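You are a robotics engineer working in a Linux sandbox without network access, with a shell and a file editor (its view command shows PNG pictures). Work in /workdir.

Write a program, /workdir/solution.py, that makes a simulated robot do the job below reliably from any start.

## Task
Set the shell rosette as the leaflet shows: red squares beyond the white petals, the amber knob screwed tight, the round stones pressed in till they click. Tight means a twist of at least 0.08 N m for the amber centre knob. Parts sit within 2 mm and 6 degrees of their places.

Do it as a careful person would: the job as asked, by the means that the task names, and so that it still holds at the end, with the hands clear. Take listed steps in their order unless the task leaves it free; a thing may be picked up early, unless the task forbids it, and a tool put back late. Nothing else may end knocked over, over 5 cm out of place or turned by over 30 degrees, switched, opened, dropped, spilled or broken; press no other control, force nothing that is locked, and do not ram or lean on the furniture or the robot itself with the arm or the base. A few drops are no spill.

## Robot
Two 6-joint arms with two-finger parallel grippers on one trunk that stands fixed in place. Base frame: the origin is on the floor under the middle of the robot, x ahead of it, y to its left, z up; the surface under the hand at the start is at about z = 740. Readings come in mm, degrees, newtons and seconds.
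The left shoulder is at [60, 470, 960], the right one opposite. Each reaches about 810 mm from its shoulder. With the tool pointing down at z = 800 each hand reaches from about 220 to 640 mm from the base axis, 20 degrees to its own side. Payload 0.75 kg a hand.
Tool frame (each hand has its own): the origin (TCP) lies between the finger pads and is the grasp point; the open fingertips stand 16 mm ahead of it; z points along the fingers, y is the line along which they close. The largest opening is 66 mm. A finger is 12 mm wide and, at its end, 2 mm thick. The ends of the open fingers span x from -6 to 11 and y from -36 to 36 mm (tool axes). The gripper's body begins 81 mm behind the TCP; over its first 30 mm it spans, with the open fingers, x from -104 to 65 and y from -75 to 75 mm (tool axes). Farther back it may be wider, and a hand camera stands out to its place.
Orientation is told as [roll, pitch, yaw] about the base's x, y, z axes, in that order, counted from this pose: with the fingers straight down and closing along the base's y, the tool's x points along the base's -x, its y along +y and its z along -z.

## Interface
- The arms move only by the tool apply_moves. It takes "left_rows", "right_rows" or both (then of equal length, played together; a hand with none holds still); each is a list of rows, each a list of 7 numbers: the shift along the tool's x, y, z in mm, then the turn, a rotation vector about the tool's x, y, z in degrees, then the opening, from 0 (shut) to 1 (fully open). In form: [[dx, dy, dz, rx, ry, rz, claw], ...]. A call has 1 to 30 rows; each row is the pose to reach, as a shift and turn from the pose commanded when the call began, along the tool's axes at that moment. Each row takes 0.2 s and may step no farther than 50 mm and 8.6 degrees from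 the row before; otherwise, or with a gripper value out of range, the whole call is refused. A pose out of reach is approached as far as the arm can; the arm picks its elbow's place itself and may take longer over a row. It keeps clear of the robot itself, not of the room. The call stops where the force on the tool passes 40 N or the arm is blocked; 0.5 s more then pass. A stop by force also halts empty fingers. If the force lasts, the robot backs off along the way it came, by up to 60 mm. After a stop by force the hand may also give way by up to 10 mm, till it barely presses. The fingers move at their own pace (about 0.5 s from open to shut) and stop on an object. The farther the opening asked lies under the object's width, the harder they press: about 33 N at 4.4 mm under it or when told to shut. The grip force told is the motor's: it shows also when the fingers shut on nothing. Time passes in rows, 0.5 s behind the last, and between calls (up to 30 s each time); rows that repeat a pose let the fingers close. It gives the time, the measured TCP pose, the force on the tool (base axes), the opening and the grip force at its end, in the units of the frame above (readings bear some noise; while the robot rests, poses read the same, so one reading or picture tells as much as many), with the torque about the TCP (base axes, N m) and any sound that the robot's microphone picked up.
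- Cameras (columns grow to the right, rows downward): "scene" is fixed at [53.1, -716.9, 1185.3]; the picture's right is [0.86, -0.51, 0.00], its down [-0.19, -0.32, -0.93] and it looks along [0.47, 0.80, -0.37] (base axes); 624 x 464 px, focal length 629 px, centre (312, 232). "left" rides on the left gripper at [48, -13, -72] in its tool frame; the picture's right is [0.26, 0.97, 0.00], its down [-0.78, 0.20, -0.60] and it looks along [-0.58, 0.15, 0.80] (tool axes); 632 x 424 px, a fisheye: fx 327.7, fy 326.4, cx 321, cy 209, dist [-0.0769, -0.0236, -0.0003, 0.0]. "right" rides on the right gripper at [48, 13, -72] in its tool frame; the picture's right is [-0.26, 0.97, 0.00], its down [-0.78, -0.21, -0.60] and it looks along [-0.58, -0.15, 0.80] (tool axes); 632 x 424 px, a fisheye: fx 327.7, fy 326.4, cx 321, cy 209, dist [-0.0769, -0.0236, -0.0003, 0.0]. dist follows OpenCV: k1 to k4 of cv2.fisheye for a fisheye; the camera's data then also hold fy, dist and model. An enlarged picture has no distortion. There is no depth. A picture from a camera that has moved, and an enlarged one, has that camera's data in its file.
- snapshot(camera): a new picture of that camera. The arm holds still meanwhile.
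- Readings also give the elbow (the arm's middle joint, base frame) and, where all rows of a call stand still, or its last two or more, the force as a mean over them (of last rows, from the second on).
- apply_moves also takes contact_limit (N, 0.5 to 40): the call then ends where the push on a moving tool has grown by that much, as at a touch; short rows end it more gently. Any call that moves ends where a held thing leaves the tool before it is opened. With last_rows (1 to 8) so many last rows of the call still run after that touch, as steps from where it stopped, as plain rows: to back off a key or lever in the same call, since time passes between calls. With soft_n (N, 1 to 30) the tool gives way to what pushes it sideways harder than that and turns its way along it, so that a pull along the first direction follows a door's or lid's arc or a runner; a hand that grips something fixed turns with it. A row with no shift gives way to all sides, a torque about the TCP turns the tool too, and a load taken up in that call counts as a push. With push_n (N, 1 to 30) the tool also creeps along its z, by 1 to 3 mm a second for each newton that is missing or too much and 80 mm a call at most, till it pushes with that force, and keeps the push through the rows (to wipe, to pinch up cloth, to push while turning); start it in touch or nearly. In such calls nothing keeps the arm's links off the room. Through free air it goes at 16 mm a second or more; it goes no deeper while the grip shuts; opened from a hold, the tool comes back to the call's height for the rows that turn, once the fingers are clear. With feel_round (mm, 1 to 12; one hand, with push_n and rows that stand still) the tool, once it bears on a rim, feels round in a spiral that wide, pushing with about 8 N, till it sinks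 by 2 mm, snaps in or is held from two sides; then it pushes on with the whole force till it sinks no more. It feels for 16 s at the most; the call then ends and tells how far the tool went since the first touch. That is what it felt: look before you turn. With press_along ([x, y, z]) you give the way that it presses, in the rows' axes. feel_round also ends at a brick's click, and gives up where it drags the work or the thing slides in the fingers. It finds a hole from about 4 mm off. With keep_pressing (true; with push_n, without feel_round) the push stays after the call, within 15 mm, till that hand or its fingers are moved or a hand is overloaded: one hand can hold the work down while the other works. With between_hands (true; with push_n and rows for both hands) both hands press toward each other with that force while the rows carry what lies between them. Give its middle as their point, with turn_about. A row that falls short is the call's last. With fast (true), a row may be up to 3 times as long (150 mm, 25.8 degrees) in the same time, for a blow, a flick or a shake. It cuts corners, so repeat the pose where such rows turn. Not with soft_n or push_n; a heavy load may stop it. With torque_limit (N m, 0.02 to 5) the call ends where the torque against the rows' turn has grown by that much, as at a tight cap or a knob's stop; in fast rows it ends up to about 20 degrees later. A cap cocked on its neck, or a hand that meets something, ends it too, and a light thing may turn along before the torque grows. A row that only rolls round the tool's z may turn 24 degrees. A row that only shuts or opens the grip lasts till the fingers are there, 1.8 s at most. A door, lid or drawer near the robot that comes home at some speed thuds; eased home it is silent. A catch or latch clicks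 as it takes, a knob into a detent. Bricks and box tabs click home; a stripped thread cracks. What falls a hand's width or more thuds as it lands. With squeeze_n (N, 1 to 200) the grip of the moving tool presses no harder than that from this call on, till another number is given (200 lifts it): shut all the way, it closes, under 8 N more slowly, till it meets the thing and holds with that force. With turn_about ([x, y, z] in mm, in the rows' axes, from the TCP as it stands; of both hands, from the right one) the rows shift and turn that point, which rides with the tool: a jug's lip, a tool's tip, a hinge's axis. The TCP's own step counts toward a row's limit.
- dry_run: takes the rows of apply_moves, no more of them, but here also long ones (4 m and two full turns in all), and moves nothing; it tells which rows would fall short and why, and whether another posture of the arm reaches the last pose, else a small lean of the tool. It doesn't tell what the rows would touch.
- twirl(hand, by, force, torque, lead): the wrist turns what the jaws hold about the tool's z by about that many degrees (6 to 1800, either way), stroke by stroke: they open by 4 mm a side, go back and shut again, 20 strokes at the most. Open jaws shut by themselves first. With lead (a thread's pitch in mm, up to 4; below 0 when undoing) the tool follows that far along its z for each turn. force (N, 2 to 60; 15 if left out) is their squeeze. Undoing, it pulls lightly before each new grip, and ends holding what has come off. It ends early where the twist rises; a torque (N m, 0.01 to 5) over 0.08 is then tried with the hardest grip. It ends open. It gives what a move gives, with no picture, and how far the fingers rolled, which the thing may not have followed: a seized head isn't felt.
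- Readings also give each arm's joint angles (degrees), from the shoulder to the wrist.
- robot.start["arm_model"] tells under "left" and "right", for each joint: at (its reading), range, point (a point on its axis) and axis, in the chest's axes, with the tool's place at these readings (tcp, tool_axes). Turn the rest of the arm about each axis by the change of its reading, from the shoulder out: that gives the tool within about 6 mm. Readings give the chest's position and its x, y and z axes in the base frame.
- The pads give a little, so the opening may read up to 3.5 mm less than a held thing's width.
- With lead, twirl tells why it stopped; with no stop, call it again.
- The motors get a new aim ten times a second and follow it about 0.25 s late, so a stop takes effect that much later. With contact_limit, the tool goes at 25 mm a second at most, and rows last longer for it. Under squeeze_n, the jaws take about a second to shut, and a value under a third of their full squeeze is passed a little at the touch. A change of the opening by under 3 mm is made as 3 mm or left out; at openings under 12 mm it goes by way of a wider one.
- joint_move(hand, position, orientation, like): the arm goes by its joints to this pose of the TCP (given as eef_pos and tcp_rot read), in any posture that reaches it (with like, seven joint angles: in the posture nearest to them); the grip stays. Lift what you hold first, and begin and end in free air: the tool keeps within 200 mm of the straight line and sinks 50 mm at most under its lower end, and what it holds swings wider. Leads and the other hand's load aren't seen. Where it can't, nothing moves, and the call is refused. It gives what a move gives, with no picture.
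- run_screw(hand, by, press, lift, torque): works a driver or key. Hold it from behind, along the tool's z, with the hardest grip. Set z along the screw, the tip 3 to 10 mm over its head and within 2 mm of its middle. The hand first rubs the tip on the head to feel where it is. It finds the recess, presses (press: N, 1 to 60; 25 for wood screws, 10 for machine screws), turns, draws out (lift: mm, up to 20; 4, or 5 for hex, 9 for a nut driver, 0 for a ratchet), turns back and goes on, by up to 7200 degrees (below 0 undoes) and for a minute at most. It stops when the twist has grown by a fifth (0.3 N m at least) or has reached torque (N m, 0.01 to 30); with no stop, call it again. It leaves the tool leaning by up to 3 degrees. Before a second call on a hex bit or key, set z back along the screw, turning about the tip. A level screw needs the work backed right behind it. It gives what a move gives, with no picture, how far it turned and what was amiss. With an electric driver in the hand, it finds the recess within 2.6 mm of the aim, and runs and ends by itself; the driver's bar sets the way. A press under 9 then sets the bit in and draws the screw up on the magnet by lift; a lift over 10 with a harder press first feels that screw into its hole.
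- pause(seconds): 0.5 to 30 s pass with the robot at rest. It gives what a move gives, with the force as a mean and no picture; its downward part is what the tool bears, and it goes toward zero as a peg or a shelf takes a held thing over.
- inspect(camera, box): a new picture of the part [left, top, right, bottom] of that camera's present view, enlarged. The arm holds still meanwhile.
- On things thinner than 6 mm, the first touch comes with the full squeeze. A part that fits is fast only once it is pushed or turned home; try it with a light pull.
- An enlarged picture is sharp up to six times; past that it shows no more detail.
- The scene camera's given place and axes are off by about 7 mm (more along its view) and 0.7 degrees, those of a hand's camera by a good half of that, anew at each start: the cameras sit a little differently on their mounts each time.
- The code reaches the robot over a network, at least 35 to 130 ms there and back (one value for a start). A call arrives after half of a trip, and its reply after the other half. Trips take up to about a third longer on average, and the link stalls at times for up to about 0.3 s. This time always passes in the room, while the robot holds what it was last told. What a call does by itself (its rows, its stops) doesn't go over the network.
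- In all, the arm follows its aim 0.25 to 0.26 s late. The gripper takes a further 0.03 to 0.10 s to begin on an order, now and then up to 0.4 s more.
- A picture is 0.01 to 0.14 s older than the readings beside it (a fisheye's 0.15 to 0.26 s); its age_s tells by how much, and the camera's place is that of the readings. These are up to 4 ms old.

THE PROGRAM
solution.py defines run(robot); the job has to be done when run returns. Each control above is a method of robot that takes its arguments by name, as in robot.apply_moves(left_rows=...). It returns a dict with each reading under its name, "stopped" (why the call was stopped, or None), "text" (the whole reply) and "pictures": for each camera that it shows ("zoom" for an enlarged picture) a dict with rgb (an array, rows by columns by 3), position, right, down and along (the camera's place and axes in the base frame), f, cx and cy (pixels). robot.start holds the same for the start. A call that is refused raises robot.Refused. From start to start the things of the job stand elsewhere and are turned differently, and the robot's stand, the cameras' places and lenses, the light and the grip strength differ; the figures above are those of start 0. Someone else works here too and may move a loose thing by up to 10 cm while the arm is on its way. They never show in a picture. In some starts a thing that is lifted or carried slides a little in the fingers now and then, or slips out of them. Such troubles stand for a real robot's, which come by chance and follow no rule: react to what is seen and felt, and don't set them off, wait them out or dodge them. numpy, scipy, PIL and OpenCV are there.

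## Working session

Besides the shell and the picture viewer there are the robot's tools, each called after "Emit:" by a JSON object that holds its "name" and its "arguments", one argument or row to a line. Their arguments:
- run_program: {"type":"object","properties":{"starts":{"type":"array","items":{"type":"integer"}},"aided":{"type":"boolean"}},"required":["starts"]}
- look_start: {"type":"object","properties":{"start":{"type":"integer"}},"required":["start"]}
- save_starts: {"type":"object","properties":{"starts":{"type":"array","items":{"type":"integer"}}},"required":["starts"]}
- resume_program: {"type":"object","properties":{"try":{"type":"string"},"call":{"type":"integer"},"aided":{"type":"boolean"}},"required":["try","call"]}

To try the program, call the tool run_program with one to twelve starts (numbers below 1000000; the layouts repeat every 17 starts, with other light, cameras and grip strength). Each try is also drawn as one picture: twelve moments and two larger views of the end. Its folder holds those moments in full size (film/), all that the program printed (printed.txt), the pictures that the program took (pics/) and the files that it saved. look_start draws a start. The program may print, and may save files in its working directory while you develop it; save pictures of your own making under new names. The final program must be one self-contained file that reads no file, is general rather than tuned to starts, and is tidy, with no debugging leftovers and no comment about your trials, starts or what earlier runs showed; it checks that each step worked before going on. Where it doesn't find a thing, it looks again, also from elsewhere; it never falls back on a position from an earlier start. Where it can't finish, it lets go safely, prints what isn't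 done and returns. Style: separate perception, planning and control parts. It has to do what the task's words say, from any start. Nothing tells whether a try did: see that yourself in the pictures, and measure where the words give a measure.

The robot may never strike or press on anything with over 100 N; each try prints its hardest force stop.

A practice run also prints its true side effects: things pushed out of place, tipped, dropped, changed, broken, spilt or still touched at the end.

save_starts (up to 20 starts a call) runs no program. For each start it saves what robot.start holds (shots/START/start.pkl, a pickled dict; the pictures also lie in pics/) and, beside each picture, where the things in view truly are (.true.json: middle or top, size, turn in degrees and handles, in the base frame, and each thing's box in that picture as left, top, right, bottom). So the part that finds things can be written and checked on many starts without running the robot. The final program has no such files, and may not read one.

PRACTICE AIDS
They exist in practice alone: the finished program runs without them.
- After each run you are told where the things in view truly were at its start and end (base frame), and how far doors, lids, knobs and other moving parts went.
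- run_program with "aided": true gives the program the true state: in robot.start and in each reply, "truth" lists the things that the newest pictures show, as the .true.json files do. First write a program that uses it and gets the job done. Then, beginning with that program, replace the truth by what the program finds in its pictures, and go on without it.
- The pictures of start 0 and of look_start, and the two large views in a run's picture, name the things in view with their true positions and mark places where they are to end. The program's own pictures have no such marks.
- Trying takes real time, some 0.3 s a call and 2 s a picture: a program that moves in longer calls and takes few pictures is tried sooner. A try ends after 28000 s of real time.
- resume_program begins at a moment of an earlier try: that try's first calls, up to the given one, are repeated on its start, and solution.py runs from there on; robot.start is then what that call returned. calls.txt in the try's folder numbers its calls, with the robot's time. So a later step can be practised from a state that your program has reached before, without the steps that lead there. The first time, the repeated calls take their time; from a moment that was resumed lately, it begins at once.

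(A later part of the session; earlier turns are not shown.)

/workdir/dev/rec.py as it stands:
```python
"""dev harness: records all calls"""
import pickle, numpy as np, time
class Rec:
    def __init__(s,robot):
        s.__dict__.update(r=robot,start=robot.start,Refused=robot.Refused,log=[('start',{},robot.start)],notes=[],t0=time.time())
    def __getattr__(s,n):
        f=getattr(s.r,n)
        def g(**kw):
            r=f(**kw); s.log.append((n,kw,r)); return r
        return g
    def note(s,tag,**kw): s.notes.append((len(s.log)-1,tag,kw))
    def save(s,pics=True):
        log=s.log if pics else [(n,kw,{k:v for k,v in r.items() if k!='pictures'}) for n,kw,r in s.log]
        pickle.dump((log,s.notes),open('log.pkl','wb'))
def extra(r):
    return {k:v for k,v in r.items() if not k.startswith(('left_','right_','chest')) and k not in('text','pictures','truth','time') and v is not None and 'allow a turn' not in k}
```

Emit:
{"name": "run_program", "arguments": {
  "starts": [0,5],
  "aided": true
}}

```text
start 0: the program ran to its end; ended at 438 s after 179 calls; force stops 0; side effects: none; picture: runs/010_start0/film.png
truly, at the start (base frame, mm): round plaque middle [480.0, 35.0, 764.0], turned -91.0 degrees; white shell petal middle [447.0, 304.0, 757.0], turned 28.0 degrees; red square stone middle [499.0, -203.0, 757.0], turned 156.0 degrees; pink shell petal middle [375.0, 183.0, 757.0], turned 178.0 degrees; blue square stone middle [390.0, -97.0, 757.0], turned -70.0 degrees; white shell petal middle [358.0, 278.0, 757.0], turned -176.0 degrees; red square stone middle [383.0, -266.0, 757.0], turned -121.0 degrees; pink shell petal middle [551.0, 190.0, 757.0], turned -59.0 degrees; blue square stone middle [553.0, -134.0, 757.0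], turned -77.0 degrees; white shell petal middle [581.0, 249.0, 757.0], turned 47.0 degrees; red square stone middle [516.0, -313.0, 747.0], turned -7.0 degrees; pink shell petal middle [435.0, 211.0, 757.0], turned -24.0 degrees; blue square stone middle [462.0, -116.0, 757.0], turned 70.0 degrees; teal round stone middle [324.0, 237.0, 757.0], turned -94.0 degrees; teal round stone middle [321.0, 150.0, 757.0], turned -91.0 degrees; teal round stone middle [289.0, 108.0, 757.0], turned 10.0 degrees
truly, at the end (base frame, mm): round plaque middle [480.0, 35.0, 764.0], turned -91.0 degrees; white shell petal middle [447.0, 304.0, 757.0], turned 28.0 degrees; red square stone middle [499.0, -203.0, 757.0], turned 156.0 degrees; pink shell petal middle [375.0, 183.0, 757.0], turned 178.0 degrees; blue square stone middle [390.0, -97.0, 757.0], turned -70.0 degrees; white shell petal middle [358.0, 278.0, 757.0], turned -176.0 degrees; red square stone middle [383.0, -266.0, 757.0], turned -121.0 degrees; pink shell petal middle [551.0, 190.0, 757.0], turned -59.0 degrees; white shell petal middle [581.0, 249.0, 757.0], turned 47.0 degrees; red square stone middle [516.0, -313.0, 747.0], turned -7.0 degrees; pink shell petal middle [435.0, 211.0, 757.0], turned -24.0 degrees; blue square stone middle [462.0, -116.0, 757.0], turned 70.0 degrees; teal round stone middle [324.0, 237.0, 757.0], turned -94.0 degrees; teal round stone middle [321.0, 150.0, 757.0], turned -91.0 degrees; teal round stone middle [289.0, 108.0, 757.0], turned 10.0 degrees; teal round stone middle [283.0, 1.0, 757.0], turned 172.0 degrees
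misfit 0.038541919349773135 103.53365063667297 19 [480.4   36.67 775.  ] [160.33 310.27] [649.58 118.  ] 212.0
[ 0.21 -0.09  0.3   0.59  0.33  0.69  0.28 -4.1  -2.79  0.04  0.13 -0.09  0.04 -1.16  0.24]
[ 1.98  0.25 -0.26 -5.74 -0.38  1.48 -8.85 -3.71 10.85 -0.06 -0.04 -0.02 -0.04  3.46 -0.49]
225.61213564872742

start 5: the program ran to its end; ended at 447 s after 184 calls; force stops 0; side effects: none; picture: runs/010_start5/film.png
truly, at the start (base frame, mm): round plaque middle [480.0, 127.0, 764.0], turned -90.0 degrees; white shell petal middle [455.0, 376.0, 757.0], turned 55.0 degrees; red square stone middle [519.0, -145.0, 757.0], turned 8.0 degrees; pink shell petal middle [359.0, 319.0, 757.0], turned -100.0 degrees; blue square stone middle [440.0, -74.0, 757.0], turned 56.0 degrees; white shell petal middle [360.0, 390.0, 757.0], turned 144.0 degrees; red square stone middle [399.0, -170.0, 757.0], turned -31.0 degrees; pink shell petal middle [552.0, 335.0, 757.0], turned -144.0 degrees; blue square stone middle [556.0, -65.0, 757.0], turned -150.0 degrees; white shell petal middle [613.0, 355.0, 747.0], turned 88.0 degrees; red square stone middle [555.0, -175.0, 757.0], turned 123.0 degrees; pink shell petal middle [465.0, 307.0, 757.0], turned 175.0 degrees; blue square stone middle [460.0, -26.0, 757.0], turned -28.0 degrees; teal round stone middle [265.0, 299.0, 747.0], turned 27.0 degrees; teal round stone middle [267.0, 217.0, 747.0], turned 124.0 degrees; teal round stone middle [269.0, 171.0, 752.0], turned 177.0 degrees
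truly, at the end (base frame, mm): round plaque middle [480.0, 127.0, 764.0], turned -90.0 degrees; white shell petal middle [455.0, 376.0, 757.0], turned 55.0 degrees; red square stone middle [519.0, -145.0, 757.0], turned 8.0 degrees; pink shell petal middle [359.0, 319.0, 757.0], turned -100.0 degrees; blue square stone middle [440.0, -74.0, 757.0], turned 56.0 degrees; white shell petal middle [360.0, 390.0, 757.0], turned 144.0 degrees; red square stone middle [399.0, -170.0, 757.0], turned -31.0 degrees; pink shell petal middle [552.0, 335.0, 757.0], turned -144.0 degrees; blue square stone middle [556.0, -65.0, 757.0], turned -150.0 degrees; white shell petal middle [613.0, 355.0, 747.0], turned 88.0 degrees; red square stone middle [555.0, -175.0, 757.0], turned 123.0 degrees; pink shell petal middle [465.0, 307.0, 757.0], turned 175.0 degrees; blue square stone middle [460.0, -26.0, 757.0], turned -28.0 degrees; teal round stone middle [265.0, 299.0, 747.0], turned 27.0 degrees; teal round stone middle [267.0, 217.0, 747.0], turned 124.0 degrees; teal round stone middle [269.0, 171.0, 752.0], turned 177.0 degrees
misfit 0.03204936028604912 109.89620757102966 19 [477.07 124.78 775.  ] [161. 310.] [633.85 185.  ] 211.0
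[ 1.   -0.08 -0.05 -3.14  0.96 -3.64 -0.69 -1.    4.84 -0.13 -0.49 -0.16  0.02  0.18 -0.14]
[-0.17  0.44 -0.36 -0.63  2.21 -1.19 -0.02 -0.71  2.77  0.33  0.15 -0.02 -0.02 -0.18  0.69]
224.95232486724854
```

```bash
cd /workdir; ls; ls src dev runs; wc -l src/*.py dev/*.py; cat solution.py
```

```text
dev
pics
runs
shots
solution.py
src
start0
tmp
dev:
__pycache__
base.py
cal1.py
cal2.py
fitfinger.py
fitparts.py
fitplaque.py
kin.py
load.py
mont.py
p1.py
pics.py
rec.py
vis0.py
x1.py

runs:
002_start1
003_start5
004_start5
005_start0
005_start10
005_start15
006_start5
007_start2
007_start7
008_start7
009_start0
009_start1
009_start14
009_start8
010_start0
010_start5

src:
__pycache__
a_geometry.py
b_models.py
c_plaque.py
d_parts.py
e_planning.py
f_control.py
g_scout.py
  142 src/a_geometry.py
  135 src/b_models.py
  187 src/c_plaque.py
  228 src/d_parts.py
  119 src/e_planning.py
  144 src/f_control.py
  144 src/g_scout.py
   38 dev/base.py
   16 dev/cal1.py
   40 dev/cal2.py
   29 dev/fitfinger.py
   55 dev/fitparts.py
   90 dev/fitplaque.py
   32 dev/kin.py
   29 dev/load.py
   11 dev/mont.py
   89 dev/p1.py
    8 dev/pics.py
   16 dev/rec.py
   16 dev/vis0.py
   66 dev/x1.py
 1634 total
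import sys; sys.path[:0]=['/workdir/src','/workdir/dev']
from g_scout import *
from rec import *
np.set_printoptions(precision=2,suppress=True,linewidth=170)
def run(robot):
  robot=Rec(robot)
  try:
    link=Link(robot); arms=[Arm(link,h) for h in ('left','right')]; bench=Bench(); S=Scout(arms,bench)
    print('misfit',S.survey(),time.time()-robot.t0,len(bench.parts),bench.plaque[:3,3],bench.mat_half,bench.leaflet[:2,3],bench.leaflet_half)
    for a in arms: print(a.errors)
    robot.note('cal',errors=[a.errors for a in arms],mat=[a.mat for a in arms],plaque=bench.plaque)
    for arm in arms[::-1]:
      for colour in (('amber','red','blue','teal') if arm.side<0 else ('teal','white','pink')):
        part=min((p for p in bench.parts if p.colour==colour),key=lambda p:norm(p.place-arm.kinematics.shoulder)); used=[]
        for k in range(7 if colour=='amber' else 5):
            if S.face(arm,part.place,[135],12,lambda q,l:-8*np.min([norm(l-u) for u in used],0) if used else 8*l[:,2],0.3):
                v=arm.look(part.place+np.transpose(grid(*[[-1,1]]*3))*part.shape.radius,6); used.append(unit(part.place-v.pose[:3,3])); robot.note('part',name=colour,p=part.place,t=None)
    S.park(arm); print(time.time()-robot.t0)
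  finally: robot.save()
```

```bash
cd /workdir; cat src/a_geometry.py src/b_models.py
```

```text
"""Sets the shell rosette: knob, petals, round stones and squares, in the leaflet's order.

Lengths are in mm and angles in degrees; poses are 4 x 4 matrices in the base frame.
"""
import itertools

import cv2
import numpy as np
from scipy import ndimage, optimize

# ======================================================================================
# Geometry
# ======================================================================================

EX, EY, EZ = np.eye(3)
DOWN = np.diag([-1.0, 1.0, -1.0])


def rot(vector):
    """Rotation matrix of a rotation vector."""
    return cv2.Rodrigues(np.radians(np.asarray(vector, float)))[0]


def rotvec(matrix):
    return np.degrees(cv2.Rodrigues(np.ascontiguousarray(matrix[:3, :3]))[0].ravel())


def about(axis, angle):
    """Rotation matrices about the coordinate axis 0, 1 or 2, for one angle or many."""
    angle = np.radians(angle)
    i, j = (axis + 1) % 3, (axis + 2) % 3
    matrix = np.zeros(np.shape(angle) + (3, 3))
    matrix[..., axis, axis] = 1
    matrix[..., i, i] = matrix[..., j, j] = np.cos(angle)
    matrix[..., j, i] = np.sin(angle)
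    matrix[..., i, j] = -matrix[..., j, i]
    return matrix


def frame(rotation=np.eye(3), place=(0, 0, 0)):
    shape = np.broadcast_shapes(np.shape(rotation)[:-2], np.shape(place)[:-1])
    pose = np.zeros(shape + (4, 4))
    pose[..., :3, :3], pose[..., :3, 3], pose[..., 3, 3] = rotation, place, 1
    return pose


def inv(pose):
    back = np.swapaxes(pose[..., :3, :3], -1, -2)
    return frame(back, -(back @ pose[..., :3, 3:])[..., 0])


def put(pose, points):
    return np.asarray(points) @ pose[:3, :3].T + pose[:3, 3]


def shifted(pose, shift):
    return frame(pose[..., :3, :3], pose[..., :3, 3] + shift)


def nudged(pose, change):
    """The pose shifted by change[:3] and turned about its own origin by change[3:]."""
    return frame(rot(change[3:6]) @ pose[:3, :3], pose[:3, 3] + change[:3])


def offset(pose, goal):
    """The change that nudges the pose to the goal."""
    return np.r_[goal[:3, 3] - pose[:3, 3], rotvec(goal[:3, :3] @ pose[:3, :3].T)]


def norm(vector):
    return np.linalg.norm(vector, axis=-1)


def unit(vector):
    return vector / (norm(vector)[..., None] + 1e-12)


def heading(vector):
    return np.degrees(np.arctan2(vector[..., 1], vector[..., 0]))


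def angle_between(a, b):
    return np.degrees(np.arccos(np.clip((unit(a) * unit(b)).sum(-1), -1, 1)))


def wrapped(angle, period=360):
    return (angle + period / 2) % period - period / 2


def grid(*axes):
    """All combinations of the given values, one array for each axis."""
    return [values.ravel() for values in np.meshgrid(*axes, indexing="ij")]


class Kinematics:
    """Waist, shoulder, elbow, forearm roll, wrist pitch and wrist roll of one arm."""

    LOW = np.array([-170, -95, 8, -165, 12, -168.0])
    HIGH = np.array([170, 66, 165, 165, 121, 168.0])
    FLANGE = about(1, -90) @ DOWN

    def __init__(self, model, chest):
        points = np.array(model["point"]) + chest
        upper = points[3] - points[1]
        self.shoulder = points[1]
        self.upper, self.fore = norm(upper), norm(points[5] - points[3])
        self.hand = norm(np.array(model["tcp"]) + chest - points[5])
        self.crank = np.degrees(np.arctan2(norm(upper[:2]), upper[2])) - model["at"][1]

    def links(self, joints):
        """Elbow, wrist and the forearm's axes."""
        q = np.moveaxis(np.asarray(joints), -1, 0)
        waist = about(2, q[0])
        elbow = self.shoulder + self.upper * (waist @ about(1, q[1] + self.crank))[..., 2]
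        forearm = waist @ about(1, q[1] + q[2] - 90)
        return elbow, elbow + self.fore * forearm[..., 0], forearm

    def pose(self, joints):
        q = np.moveaxis(np.asarray(joints), -1, 0)
        _, wrist, forearm = self.links(joints)
        axes = forearm @ about(0, q[3]) @ about(1, q[4]) @ about(0, q[5]) @ self.FLANGE
        return frame(axes, wrist + self.hand * axes[..., 2])

    def joints(self, pose):
        wrist = pose[..., :3, 3] - self.hand * pose[..., :3, 2] - self.shoulder
        span = np.clip(norm(wrist), 60, self.upper + self.fore - 0.01)
        slope = np.arctan2(norm(wrist[..., :2]), wrist[..., 2])
        lift, drop = (np.arccos((a * a + span * span - b * b) / (2 * a * span))
                      for a, b in ((self.upper, self.fore), (self.fore, self.upper)))
        waist, shoulder = heading(wrist), np.degrees(slope - lift) - self.crank
        pitch = np.degrees(slope + drop)
        forearm = about(2, waist) @ about(1, pitch - 90)
        m = np.swapaxes(forearm, -1, -2) @ pose[..., :3, :3] @ self.FLANGE.T
        hand = np.degrees([np.arctan2(m[..., 1, 0], -m[..., 2, 0]),
                           np.arccos(np.clip(m[..., 0, 0], -1, 1)),
                           np.arctan2(m[..., 0, 1], m[..., 0, 2])])
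        return np.stack([waist, shoulder, pitch - shoulder, *hand], -1)

    def slack(self, joints):
        """How far the joints are from their nearest limit; negative when out of reach."""
        room = np.minimum(joints - self.LOW, self.HIGH - joints).min(-1)
        return np.minimum(room, joints[..., 2] - self.crank - 16)
from a_geometry import *
# ======================================================================================
# The kit: shapes of the plaque and of the parts
# ======================================================================================

TABLE_Z, MAT_Z, RIM_Z = 740.0, 750.0, 775.0
RIM_HEIGHT, PLAQUE_RADIUS = 5.0, 105.0
LEAFLET_HALF, LEAFLET_HEIGHT, LEAFLET_SLOPE = 210.0, 280.0, 70.0
ROUND_ORBIT, SQUARE_ORBIT = 76.0, 82.0
PETAL_RIM = [18.229, 43.967, 4.489, -1.246, -0.202, 0.361, -0.084, -0.075, 0.095, -0.012,
             -0.034, 0.027, -0.007, -0.015]


def outline(support, count):
    """Evenly spaced points and normals of a convex outline, from its support function's series."""
    order = np.arange(len(support))

    def trace(phi):
        normal = np.c_[np.cos(phi), np.sin(phi), 0 * phi]
        reach = np.cos(np.outer(phi, order)) @ support
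        slide = -(np.sin(np.outer(phi, order)) * order) @ support
        return normal * reach[:, None] + np.cross(EZ, normal) * slide[:, None], normal

    phi = np.linspace(0, 2 * np.pi, 361)
    length = np.r_[0, np.cumsum(norm(np.diff(trace(phi)[0], axis=0)))]
    return trace(np.interp(np.linspace(0, length[-1], count, endpoint=False), length, phi))


def rim_edges():
    """Points and normals on the outer top edges of the 18 settings, in the plaque's frame."""
    normals = np.repeat(about(2, 45 + 90 * np.arange(4))[..., 0], 6, 0)
    along = np.tile(np.linspace(-7.5, 7.5, 6), 4)[:, None] * np.cross(EZ, normals)
    shapes = [(30, *outline([12.96, ROUND_ORBIT], 28)), (0, *outline(PETAL_RIM, 40)),
              (0, SQUARE_ORBIT * EX + 11.49 * normals + along, normals)]
    turned = [[values @ about(2, first + 60 * k).T for values in shape]
              for first, *shape in shapes for k in range(6)]
    return [np.vstack(values) for values in zip(*turned)]


RIM, RIM_NORMALS = rim_edges()


def lofted(ring, layers, middle=0.0):
    """Corners of a body made of copies of one ring; a layer is a height, an inset and a scale."""
    points, normals = ring
    return np.vstack([(points - inset * normals - middle * EX) * scale + [middle, 0, height]
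                      for height, inset, scale in layers])


def stone_layers(bevel, wall, top, fullness):
    dome = np.radians([12, 25, 40, 55, 70, 85])
    return [(0, bevel, 1), (bevel, 0, 1), (wall, 0, 1),
            *zip(wall + (top - wall) * np.sin(dome), 0 * dome, np.cos(dome) ** fullness)]


def square_ring(half, corner):
    normals = about(2, np.add.outer(45 + 90 * np.arange(4), [0, 30, 60, 90]).ravel())[..., 0]
    centres = np.repeat(about(2, 90 + 90 * np.arange(4))[..., 0], 4, 0) * (half - corner) * 2 ** 0.5
    return centres + corner * normals, normals


def petal_ring(support):
    phi = np.radians(np.r_[np.arange(0, 90, 12.5), np.arange(97, 122, 5.5), 130, 145, 162])
    phi = np.r_[phi, np.pi, -phi[:0:-1]]
    order = np.arange(len(support))
    normals = np.c_[np.cos(phi), np.sin(phi), 0 * phi]
    reach = np.cos(np.outer(phi, order)) @ support
    slide = -(np.sin(np.outer(phi, order)) * order) @ support
    return normals * reach[:, None] + np.cross(EZ, normals) * slide[:, None], normals


def knob_points(radius, bevel, wall, cap, top):
    ring, dome = outline([radius], 32), np.radians([0, 20, 40, 60, 80])
    return lofted(ring, [(0, bevel, 1), (bevel, 0, 1), (wall, 0, 1),
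                         *zip(wall + (top - wall) * np.sin(dome), 0 * dome, np.cos(dome) * cap / radius)])


class Shape:
    """A kind of part: a convex body standing on the origin, its symmetry, and how it is gripped."""

    def __init__(self, name, corners, folds, grip_turn):
        self.name, self.corners, self.folds, self.grip_turn = name, corners, folds, grip_turn
        self.height = corners[:, 2].max()
        self.middle = np.array([np.median(corners[:, 0]), 0, 0.44 * self.height]) * [folds == 1, 1, 1]
        self.radius = norm(corners - self.middle).max()
        turn, slope = grid(np.arange(0, 360, 15), [-30, 0, 30, 60])
        self.normals = np.vstack([(about(2, turn) @ about(1, -slope))[..., 0], EZ, -EZ])
        self.levels = (self.normals @ corners.T).max(1)
        self.twins = frame(about(2, np.arange(folds) * 360 / folds))

    def distance(self, points):
        """About how far points in the part's frame lie outside it."""
        return (points @ self.normals.T - self.levels).max(-1)


PETAL = Shape("petal", lofted(petal_ring(np.r_[PETAL_RIM[0] - 2.45, 0, PETAL_RIM[2:]]),
                              stone_layers(0.6, 10.7, 14.5, 1.4), -0.8), 1, 0)
ROUND = Shape("round stone", lofted(outline([10.5], 32), stone_layers(0.6, 10.7, 14.5, 1.4)), 24, 0)
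SQUARE = Shape("square", lofted(square_ring(9, 2), stone_layers(0.6, 10.7, 14.5, 1.4)), 4, 45)
KNOB = Shape("knob", knob_points(15, 1, 24, 13, 33), 24, 0)
SHAPES = {"amber": KNOB, "white": PETAL, "pink": PETAL, "teal": ROUND, "red": SQUARE, "blue": SQUARE}


def seats(colour):
    """Poses in the plaque's frame that the parts of one colour are to end in."""
    orbit = {PETAL: PETAL_RIM[1], ROUND: ROUND_ORBIT, SQUARE: SQUARE_ORBIT, KNOB: 0}[SHAPES[colour]]
    turns = {"amber": [0], "teal": range(30, 360, 60), "white": range(0, 360, 120), "red": range(0, 360, 120)}
    return [frame(about(2, turn)) @ frame(place=[orbit, 0, -RIM_HEIGHT]) for turn in turns.get(colour, range(60, 360, 120))]


def section(z, x_low, x_high, y_low, y_high):
    return np.array([[x, y, z] for x in (x_low, x_high) for y in (y_low, y_high)], float)


FULL_GAP = 66.0
# One finger in the tool's frame, with y counted outward from half the opening.
FINGER_END = np.vstack([section(16, -1.46, 8.46, -0.16, 1.82), section(-20, -15.3, 17.4, 3.86, 3.86),
                        section(-20, -12, 14.9, 19.3, 19.3)])
FINGER_PIECES = [np.vstack([section(16.3, -1.9, 8.9, -0.5, 2.3), section(-28, -19, 20, 4.4, 24)]),
                 np.vstack([section(-28, -19, 20, 4.4, 24), section(-48, -25, 25, 5, 38)]),
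                 np.vstack([section(-48, -25, 25, 5, 38), section(-72, -25, 25, 5, 38)])]
FINGER_POINTS = np.array([[np.interp(z, [-48, 16], x), np.interp(z, [-48, 16], y), z]
                          for z in (16, 13, 9, 4, -3, -11, -21, -34, -48, -65)
                          for x in ([-25, -1.5], [0, 3.5], [25, 8.5]) for y in ([6, -0.2], [35, 1.9])])
HAND_POINTS = np.vstack([np.transpose(grid([-30, 35], [-75, -38, 0, 38, 75], [-81])),
                         np.transpose(grid([38, 66], [-28, 0, 28], [-60, -90])),
                         np.transpose(grid([-104, -70], [-25, 0, 25], [-81])),
                         np.transpose(grid([-115, 45], [-35, 35], [-125])),
                         np.transpose(grid([-40, 40], [-40, 40], [-210]))])


def hand_points(gap):
    """Points all over the hand, in the tool's frame; those of the fingers come first."""
    finger = FINGER_POINTS + EY * gap / 2
    return np.vstack([finger, finger * [1, -1, 1], HAND_POINTS])
```

```bash
cd /workdir; cat src/c_plaque.py
```

```text
from b_models import *
# ======================================================================================
# Perception: pictures, the plaque, and the calibration of the arms against it
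# ======================================================================================


def sample(image, pixels):
    """The image's values at an array of pixel places."""
    places = pixels.reshape(-1, pixels.shape[-2], 2).astype(np.float32)
    values = cv2.remap(image, places, None, cv2.INTER_LINEAR, borderMode=cv2.BORDER_REPLICATE)
    return values.reshape(pixels.shape[:-1] + image.shape[2:])


def tint(rgb, mat):
    """Red and blue against green, and brightness, all as logarithms relative to the mat's colour."""
    level = np.log((rgb + 10) / (mat + 10))
    return level[..., 0] - level[..., 1], level[..., 2] - level[..., 1], level[..., 1]


class View:
    """An undistorted picture from a hand camera, with the arm's readings at that moment."""

    def __init__(self, picture, arm):
        self.rgb = picture["rgb"].astype(np.float32)
        self.focal, self.centre = picture["f"], np.array([picture["cx"], picture["cy"]])
        self.size = np.array(self.rgb.shape[1::-1])
        self.arm, self.read, self.gap = arm, arm.read(), arm.gap()
        self.refresh()

    def refresh(self):
        """Takes over what is now known of the arm: its errors, and the mat's colour in its camera."""
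        arm = self.arm
        self.tool = arm.pose_at(self.read + arm.errors[:6])
        self.pose = self.tool @ arm.eye
        self.fingers = np.zeros(self.rgb.shape[:2], np.uint8)
        for side, piece in itertools.product((-1, 1), FINGER_PIECES):
            local = put(inv(arm.eye), (piece + EY * self.gap / 2) * [1, side, 1])
            hull = cv2.convexHull(np.clip(self.pixels(local), -2e4, 2e4).astype(np.int32))
            cv2.fillConvexPoly(self.fingers, hull, 255)
        self.mat = arm.mat
        if self.mat is not None:
            colours = self.rgb[::8, ::8].reshape(-1, 3)
            red, blue, light = tint(colours, self.mat)
            plain = (np.hypot(red, blue) < 0.06) & (np.abs(light) < 0.5)
            if plain.mean() > 0.1:
                self.mat = np.median(colours[plain], 0)

    def behind_fingers(self, pixels):
        return sample(self.fingers, pixels) > 0

    def pixels(self, local):
        """Pixel places of points given in the camera's frame."""
        return self.centre + self.focal * local[..., :2] / np.maximum(local[..., 2:], 1e-3)

    def project(self, points):
        return self.pixels(put(inv(self.pose), points))

    def rays(self, pixels):
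        local = np.concatenate([(pixels - self.centre) / self.focal, np.ones_like(pixels[..., :1])], -1)
        return unit(local @ self.pose[:3, :3].T)

    def on_level(self, pixels, height):
        """Where the pixels' rays meet a level plane."""
        rays = self.rays(pixels)
        return self.pose[:3, 3] + rays * (height - self.pose[2, 3]) / np.minimum(rays[..., 2:], -1e-3)

    def shows(self, pixels, margin=2):
        return ((pixels > margin) & (pixels < self.size - 1 - margin)).all(-1)

    def colours_at(self, points):
        """The colours of base frame points; not a number where they aren't well seen."""
        local = put(inv(self.pose), points)
        pixels = self.pixels(local)
        seen = self.shows(pixels) & ~self.behind_fingers(pixels) & (local[..., 2] > 30)
        seen &= self.pose[2, 3] - points[..., 2] > 0.45 * norm(local)
        return np.where(seen[..., None], sample(self.rgb, pixels), np.nan)


def goldness(view):
    gold = np.clip(view.rgb[..., 1] - 0.5 * view.rgb[..., 2], 0, None) + 20
    return cv2.GaussianBlur(gold, (0, 0), 0.7)


def search_plaque(view, guess, reach, turns, scales):
    """Rough pose of the plaque in the camera's frame, by matching the rims' pattern near a guess."""
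    span = np.arange(-110 - reach, 110 + reach, 0.5)
    x, y = np.meshgrid(span, span)
    pixels = view.pixels(put(guess, np.stack([x, y, 0 * x], -1)))
    disc = cv2.getStructuringElement(cv2.MORPH_ELLIPSE, (15, 15))
    ridges = cv2.morphologyEx(sample(np.log(goldness(view)), pixels), cv2.MORPH_TOPHAT, disc)
    ridges = (np.clip(ridges, 0, 0.6) * view.shows(pixels) * ~view.behind_fingers(pixels)).astype(np.float32)
    ridges = cv2.resize(ridges, None, fx=0.5, fy=0.5, interpolation=cv2.INTER_AREA)
    ridges = cv2.GaussianBlur(ridges, (0, 0), 1.3) - cv2.GaussianBlur(ridges, (0, 0), 6)
    middle, best = RIM - 0.8 * RIM_NORMALS, (-np.inf, None)
    for turn, scale in itertools.product(turns, scales):
        pattern = scale * middle @ about(2, turn).T
        stencil = np.zeros((220, 220), np.float32)
        stencil[tuple(np.round(pattern[:, 1::-1] + 110).astype(int).T)] = 1
        _, score, _, place = cv2.minMaxLoc(cv2.matchTemplate(ridges, stencil, cv2.TM_CCORR))
        if score > best[0]:
            best = score, pattern + np.r_[np.array(place) - reach + 0.25, 0], turn, np.array(place) - reach
    local = put(guess, best[1])
    seen = view.shows(view.pixels(local)) & (local[:, 2] > 20)
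    if seen.sum() < 30:
        return None
    camera, rays = inv(guess @ frame(about(2, best[2]), np.r_[best[3], 0])), unit(local[seen])

    def misses(change):
        points = put(inv(nudged(camera, change)), middle[seen])
        return np.r_[np.cross(points, rays).ravel(), 2 * change[3:5]]

    return inv(nudged(camera, optimize.least_squares(misses, np.zeros(6)).x))


def edge_peaks(slopes, steps):
    """Place and height of the highest value in each row, and whether it lies inside the row."""
    rows, peak = np.arange(len(slopes)), slopes[:, 1:-1].argmax(1) + 1
    before, top, after = (slopes[rows, peak + k] for k in (-1, 0, 1))
    fine = np.clip(0.5 * (before - after) / np.minimum(before - 2 * top + after, -1e-6), -1, 1)
    return steps[peak] + fine * (steps[1] - steps[0]), top, (peak > 1) & (peak < len(steps) - 2)


def trace_plaque(view, guess, ranges=(4, 3, 2.2, 1.6, 1.2, 1.0)):
    """Exact pose of the plaque in the camera's frame from the rims' edges, or None."""
    gold, camera = goldness(view), inv(guess)
    for reach in ranges:
        steps = np.linspace(-reach, reach, 41)
        pitch = steps[1] - steps[0]
        local = put(inv(camera), RIM[:, None] + RIM_NORMALS[:, None] * steps[:, None])
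        pixels = view.pixels(local)
        seen = view.shows(pixels).all(1) & (local[:, 0, 2] > 20) & ~view.behind_fingers(pixels).any(1)
        values = sample(gold, pixels)
        slopes = -ndimage.gaussian_filter1d(values, max(1, 0.25 / pitch), axis=1, order=1) / pitch
        place, height, inside = edge_peaks(slopes, steps)
        found = seen & inside & (height > 0.2 * values.mean(1))
        if found.sum() < 25:
            return None
        points, normals = RIM[found], RIM_NORMALS[found]
        rays = put(inv(camera), points + normals * place[found, None])

        def misses(change):
            moved = nudged(camera, change)
            turned = rays @ moved[:3, :3].T
            hits = moved[:3, 3] - turned * (moved[2, 3] / turned[:, 2:])
            return np.r_[((hits - points) * normals).sum(1), 0.01 * change]

        fit = optimize.least_squares(misses, np.zeros(6), loss="cauchy", f_scale=reach / 6, max_nfev=12)
        camera = nudged(camera, fit.x)
    agreeing = (np.abs(fit.fun[:-6]) < max(0.3, 0.6 * camera[2, 3] / view.focal)).sum()
    return inv(camera) if agreeing > max(60, 0.45 * seen.sum()) else None


def flat_pose(pose, height):
    """The pose laid level at a height."""
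    return frame(about(2, heading(pose[:3, 0])), np.r_[pose[:2, 3], height])


def calibrate(arms, sightings):
    """Fits each arm's joint errors, camera mount and stand; gives the median misfit.

    A sighting is an arm, its joint readings and the plaque's pose as its camera saw it. The plaque
    lies level, and sightings close in time agree about it unless it was moved between them. Edges
    of the fingertips, where an arm has seen them, tie its camera to its tool.
    """
    spread = np.r_[1.5, 0.5, 0.5, 4, 1.5, 3, 4, 4, 6, 0.5, 0.5, 0.5, 1, 1, 2]
    owners = np.array([arms.index(sighting[0]) for sighting in sightings])
    readings, seen = (np.array([sighting[k] for sighting in sightings]) for k in (1, 2))

    def misses(values):
        plaques, rows = np.zeros_like(seen), [0.3 * values / np.tile(spread, len(arms))]
        for k, (arm, errors) in enumerate(zip(arms, values.reshape(len(arms), -1))):
            eye, own = nudged(arm.mount, errors[6:12]), owners == k
            tools = shifted(arm.kinematics.pose(readings[own] + errors[:6]), errors[12:])
            plaques[own] = tools @ eye @ seen[own]
            points, normals = arm.finger_edges
            rows.append(0.6 * (put(inv(eye), points) * normals).sum(1))
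        rows += [plaques[:, 2, 3] - RIM_Z, 150 * plaques[:, :2, 2]]
        for lag in (1, 2, 3):
            rows.append((plaques[lag:] - plaques[:-lag])[:, :2, ::3] * [80, 0.5])
        return np.concatenate([row.ravel() for row in rows])

    values = np.concatenate([arm.errors for arm in arms])
    for softness in (6, 2, 0.6):
        values = optimize.least_squares(misses, values, loss="cauchy", f_scale=softness, max_nfev=15).x
    for arm, errors in zip(arms, values.reshape(len(arms), -1)):
        arm.errors = errors
    return np.median(np.abs(misses(values)[len(values):]))
```

```bash
cd /workdir; cat src/d_parts.py
```

```text
from c_plaque import *
# ======================================================================================
# Perception: the parts, by their colours and their outlines
# ======================================================================================

TINTS = {"white": (-0.07, 0.16), "pink": (0.34, 0.27), "red": (0.93, 0.08),
         "blue": (-0.34, 0.77), "teal": (-0.77, 0.16), "amber": (0.2, -0.8)}


def ramp(values, low, high):
    return np.clip((values - low) / (high - low), 0, 1)


def likeness(rgb, mat, colour):
    """How surely each pixel has the colour of a part, from 0 to 1."""
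    red, blue, light = tint(rgb, mat)
    if colour == "white":
        return ramp(light, 0.1, 0.35) * ramp(blue, 0.02, 0.1) * ramp(-np.abs(red + 0.06), -0.2, -0.12)
    a, b = TINTS[colour]
    along, across = (red * a + blue * b) / (a * a + b * b), (blue * a - red * b) / (a * a + b * b)
    spread = 0.75 if colour == "amber" else 0.4
    return (ramp(along, 0.35, 0.6) * ramp(spread - np.abs(across) / np.maximum(along, 0.1), -0.1, 0.1)
            * ramp(light + np.maximum(red, blue), -1.2, -0.8))


def silhouette(view, points, count):
    """Evenly spaced places on the outline of a convex body: its points, their pixels, the normals."""
    pixels = view.project(points)
    ring = cv2.convexHull(pixels.astype(np.float32), returnPoints=False)[:, 0]
    after = np.roll(ring, -1)
    sides = pixels[after] - pixels[ring]
    ends = np.cumsum(norm(sides))
    stations = (np.arange(count) + 0.5) * ends[-1] / count
    side = np.searchsorted(ends, stations)
    share = 1 - ((ends[side] - stations) / norm(sides[side]))[:, None]
    places = points[ring[side]] * (1 - share) + points[after[side]] * share
    return places, view.project(places), unit(sides[side][:, ::-1] * [1, -1])


def tangent_planes(view, pixels, normals):
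    """Outward normals of the planes through the camera and lines in its picture."""
    local = np.c_[normals * view.focal, -(normals * (pixels - view.centre)).sum(1)]
    return unit(local) @ view.pose[:3, :3].T


def trace_edges(view, points, colour, reach, count=64):
    """Looks for the sharp edge of a body within reach of where its outline is expected.

    Gives the outline's points, the planes that the edges lie in, and how clear each edge is
    (below zero where it is hidden).
    """
    places, pixels, normals = silhouette(view, points, count)
    scale = view.focal / put(inv(view.pose), places)[:, 2].mean()
    pitch = max(0.7, reach * scale / 24)
    half = int(np.ceil((reach * scale + 4) / pitch))
    steps = np.arange(-half, half + 1) * pitch
    lines = pixels[:, None] + normals[:, None] * steps[:, None]
    beside = normals[:, None, ::-1] * [1, -1] * max(1.0, 0.15 * scale)
    colours = np.mean([sample(view.rgb, lines + k * beside) for k in (-2, -1, 0, 1, 2)], 0)
    slopes = norm(ndimage.gaussian_filter1d(np.log(colours + 30), max(1, 1.0 / pitch), axis=1, order=1))
    slopes = np.sqrt(slopes / pitch + 1e-6)
    if colour:
        alike = likeness(colours, view.mat, colour) * pitch / scale
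        beyond = np.cumsum(alike[:, ::-1], 1)[:, ::-1]
        slopes = slopes * np.exp(-np.maximum(beyond - 1.5 / scale, 0) / 0.8)
    place, height, inside = edge_peaks(slopes * np.exp(-0.35 * (steps / steps[-1]) ** 2), steps)
    clear = ramp(height, 0.06, 0.14) * inside
    core = lines[:, np.abs(steps) <= 0.7 * scale + 2]
    hidden = ~view.shows(core).all(1)
    if colour:
        hidden |= view.behind_fingers(core).any(1)
        hidden |= view.behind_fingers((pixels + normals * place[:, None])[:, None])[:, 0]
    return places, tangent_planes(view, pixels + normals * place[:, None], normals), np.where(hidden, -1, clear)


def align(pose, terms, prior, softness):
    """One robust step that brings a body's points onto their planes; gives the pose and the misses."""
    points, normals, levels, weights = (np.concatenate(values) for values in zip(*terms))
    misses = (points * normals).sum(1) - levels
    slopes = np.c_[normals, np.radians(np.cross(points - pose[:3, 3], normals))]
    stiffness, pull = np.diag([1e-3] * 3 + [2e-4] * 3), np.zeros(6)
    if prior is not None:
        stiffness, pull = stiffness + prior[1], prior[1] @ offset(pose, prior[0])
    change = np.zeros(6)
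    for _ in range(4):
        trust = np.maximum(weights, 0) / (1 + ((misses + slopes @ change) / softness) ** 2)
        change = np.linalg.solve(slopes.T * trust @ slopes + stiffness, pull - slopes.T @ (trust * misses))
    return nudged(pose, change), misses + slopes @ change


def fit_edges(views, corners, colour, pose, prior=None, reaches=(2.5, 1.6, 1.0, 0.7, 0.7)):
    """Refines a part's pose on its edges; also gives the share of its outline that agrees."""
    for reach in reaches:
        terms = []
        for view in views:
            places, normals, clear = trace_edges(view, put(pose, corners), colour, reach)
            terms.append((places, normals, normals @ view.pose[:3, 3], clear))
        pose, misses = align(pose, terms, prior, reach / 4)
    clear = np.concatenate([term[3] for term in terms])
    agreeing = (np.maximum(clear, 0) * np.exp(-(misses / 0.25) ** 2)).sum()
    return pose, agreeing / max((clear >= 0).sum(), 24 * len(views))


def colour_patch(view, colour, place, radius):
    """The outline in pixels of the patch of a colour that lies nearest to a place, or None."""
    middle = view.project(place)
    span = radius * view.focal / max(put(inv(view.pose), place)[2], 20)
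    stride = max(1, int(span / 80))
    axes = [np.arange(max(0, int(m - span)), min(size, int(m + span)), stride) for m, size in zip(middle, view.size)]
    if min(map(len, axes)) < 5:
        return None
    pixels = np.stack(np.meshgrid(*axes), -1)
    mask = (likeness(sample(view.rgb, pixels), view.mat, colour) > 0.4) & ~view.behind_fingers(pixels)
    grain = max(2, int(span / stride / radius * (4 if colour == "amber" else 1)))
    mask = cv2.morphologyEx(mask.astype(np.uint8), cv2.MORPH_CLOSE, np.ones((3, 3), np.uint8))
    mask = ndimage.binary_opening(ndimage.binary_fill_holes(mask), np.ones((grain, grain)))
    labels, count = ndimage.label(mask)
    patches = [pixels[labels == k + 1] for k in range(count)]
    patches = [p for p in patches if len(p) * (stride * radius / span) ** 2 > 50]
    if not patches:
        return None
    return cv2.convexHull(min(patches, key=lambda p: norm(p.mean(0) - middle)).astype(np.float32))[:, 0]


def patch_planes(view, patch):
    """Planes that touch a patch from all round, and whether each touches a free edge of it."""
    normals = about(2, np.arange(0, 360, 11.25))[:, :2, 0]
    pixels = patch[(normals @ patch.T).argmax(1)]
    outside = pixels[:, None] + normals[:, None] * np.array([2, 5, 9])[:, None]
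    free = view.shows(outside).all(1) & ~view.behind_fingers(outside).any(1)
    planes = tangent_planes(view, pixels, normals)
    return planes, planes @ view.pose[:3, 3] + 0.3, free


def fit_patches(planes, corners, pose, prior=None, rounds=8):
    """Rough pose of a part from the planes round its colour patches, and the mean misfit."""
    normals, levels, free = planes
    for _ in range(rounds):
        placed = put(pose, corners)
        points = placed[(normals @ placed.T).argmax(1)]
        short = (points * normals).sum(1) < levels
        weights = np.where(short, 1, 0.5 * free)
        pose, misses = align(pose, [(points, normals, levels, weights)], prior, 1.5)
    return pose, np.mean(weights * np.log1p(misses ** 2))


def finger_edges(view):
    """Points on the fingertips' outlines, and the planes in the camera's frame that they are seen in."""
    shift = np.zeros(3)
    for reach in (3, 1.5, 0.8):
        fingers = [(FINGER_END + EY * view.gap / 2) * [1, side, 1] + shift for side in (-1, 1)]
        traces = [trace_edges(view, put(view.tool, finger), None, reach, 90) for finger in fingers]
        places, normals, clear = (np.concatenate(values) for values in zip(*traces))
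        points = put(inv(view.tool), places) - shift
        found = (clear > 0.5) & (points[:, 2] > -5)
        term = places[found], normals[found], normals[found] @ view.pose[:3, 3], clear[found]
        rigid = view.tool, np.diag([0.05] * 3 + [1e3] * 3)
        shift = shift + (inv(view.tool) @ align(view.tool, [term], rigid, reach / 4)[0])[:3, 3]
    return points[found], normals[found] @ view.pose[:3, :3]


def mat_colour(views, plaque):
    """The colour of the mat, from a ring round the near side of the plaque."""
    radius, angle = grid([120, 130, 140], np.arange(80, 280, 5))
    ring = plaque[:3, 3] * [1, 1, 0] + MAT_Z * EZ + radius[:, None] * about(2, angle)[..., 0]
    colours = np.vstack([view.colours_at(ring) for view in views])
    colours = colours[colours[:, 0] > 1.2 * colours[:, 2]]
    return np.median(colours, 0)


def chart(views):
    """The table from above: a grid of places, and the median tint that the views give each."""
    x, y = np.meshgrid(np.arange(150, 950, 2.0), np.arange(-560, 560, 2.0), indexing="ij")
    places = np.stack([x, y, np.full_like(x, MAT_Z)], -1)
    tints = np.sort([np.stack(tint(view.colours_at(places), view.mat), -1).astype(np.float16) for view in views], 0)
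    middle = (~np.isnan(tints)).sum(0, keepdims=True) // 2
    return places, np.nan_to_num(np.take_along_axis(tints, middle, 0)[0].astype(np.float32), nan=-1)


def find_mat(places, tints, plaque):
    """The mat's pose and half sizes: the patch of its colour that the plaque lies on."""
    plain = (norm(tints[..., :2]) < 0.09) & (np.abs(tints[..., 2]) < 0.6)
    distance = norm(places[..., :2] - plaque[:2, 3])
    labels, _ = ndimage.label(ndimage.binary_opening(plain & (distance > PLAQUE_RADIUS), np.ones((9, 9))))
    near = np.bincount(labels[(labels > 0) & (distance < 170)]).argmax()
    middle, size, turn = cv2.minAreaRect(places[labels == near][:, :2].astype(np.float32))
    quarter = round(turn / 90)
    return frame(about(2, turn - 90 * quarter), np.r_[middle, MAT_Z]), np.roll(size, quarter) / 2 + 1


def find_leaflet(places, tints, mat, half):
    """Pose and half width of the leaflet's foot: the first step up in brightness behind the mat."""
    depth = put(inv(mat), places)[..., 0] - half[0]
    light = ndimage.uniform_filter(tints[..., 2], 3)
    rise = np.roll(light, -2, 0) - np.roll(light, 3, 0)
    steps = (rise > 0.22) & (np.roll(light, -2, 0) > -0.1) & (depth > 20) & (depth < 200) & (np.roll(light, 4, 0) > -0.9)
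    columns = np.flatnonzero(steps.any(0))
    feet = places[steps.argmax(0)[columns], columns]
    best = np.zeros(len(feet), bool)
    for a, b in itertools.combinations(feet[::6], 2):
        if abs(b[0] - a[0]) < 0.4 * abs(b[1] - a[1]):
            best = max(best, np.abs(np.cross(feet - a, unit(b - a))[:, 2]) < 4, key=np.sum)
    line = max(np.split(feet[best], np.flatnonzero(np.diff(feet[best, 1]) > 25) + 1), key=len)
    if len(line) < 80:
        return mat @ frame(place=[half[0] + 35, 0, TABLE_Z - MAT_Z]), half[1]
    slope, start = np.polyfit(line[:, 1], line[:, 0], 1)
    middle, seen = (line[0, 1] + line[-1, 1]) / 2, np.ptp(line[:, 1]) / 2
    pose = frame(about(2, -np.degrees(np.arctan(slope))), [start + slope * middle - 5, middle, TABLE_Z])
    return pose, max(seen, 2 * LEAFLET_HALF - seen)


def spot_parts(view):
    """Colour, rough place and worth of every patch in a picture that could be a part."""
    spots = []
    for colour in TINTS:
        mask = (likeness(cv2.blur(view.rgb, (2, 2)), view.mat, colour) > 0.45) & (view.fingers == 0)
        mask = cv2.morphologyEx(mask.astype(np.uint8), cv2.MORPH_CLOSE, np.ones((3, 3), np.uint8))
        grain = int(max(2, (6 if colour == "amber" else 3) * view.focal / (view.pose[2, 3] - MAT_Z) / 1.2))
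        mask = cv2.morphologyEx(mask, cv2.MORPH_OPEN, np.ones((grain, grain), np.uint8))
        _, _, boxes, middles = cv2.connectedComponentsWithStats(mask)
        for box, middle in zip(boxes[1:], middles[1:]):
            place = view.on_level(middle, MAT_Z + (15 if colour == "amber" else 7))
            local, ray = put(inv(view.pose), place), view.rays(middle)
            area = box[4] * (local[2] / view.focal) ** 2 * local[2] / norm(local)
            least, most = (300, 1800) if colour == "amber" else (130, 1500)
            if least < area < most and -ray[2] > 0.4 and box[4] > 0.3 * box[2] * box[3]:
                spots.append((colour, place, ray[2] ** 4 * min(area / least, 2.5)))
    return spots
```

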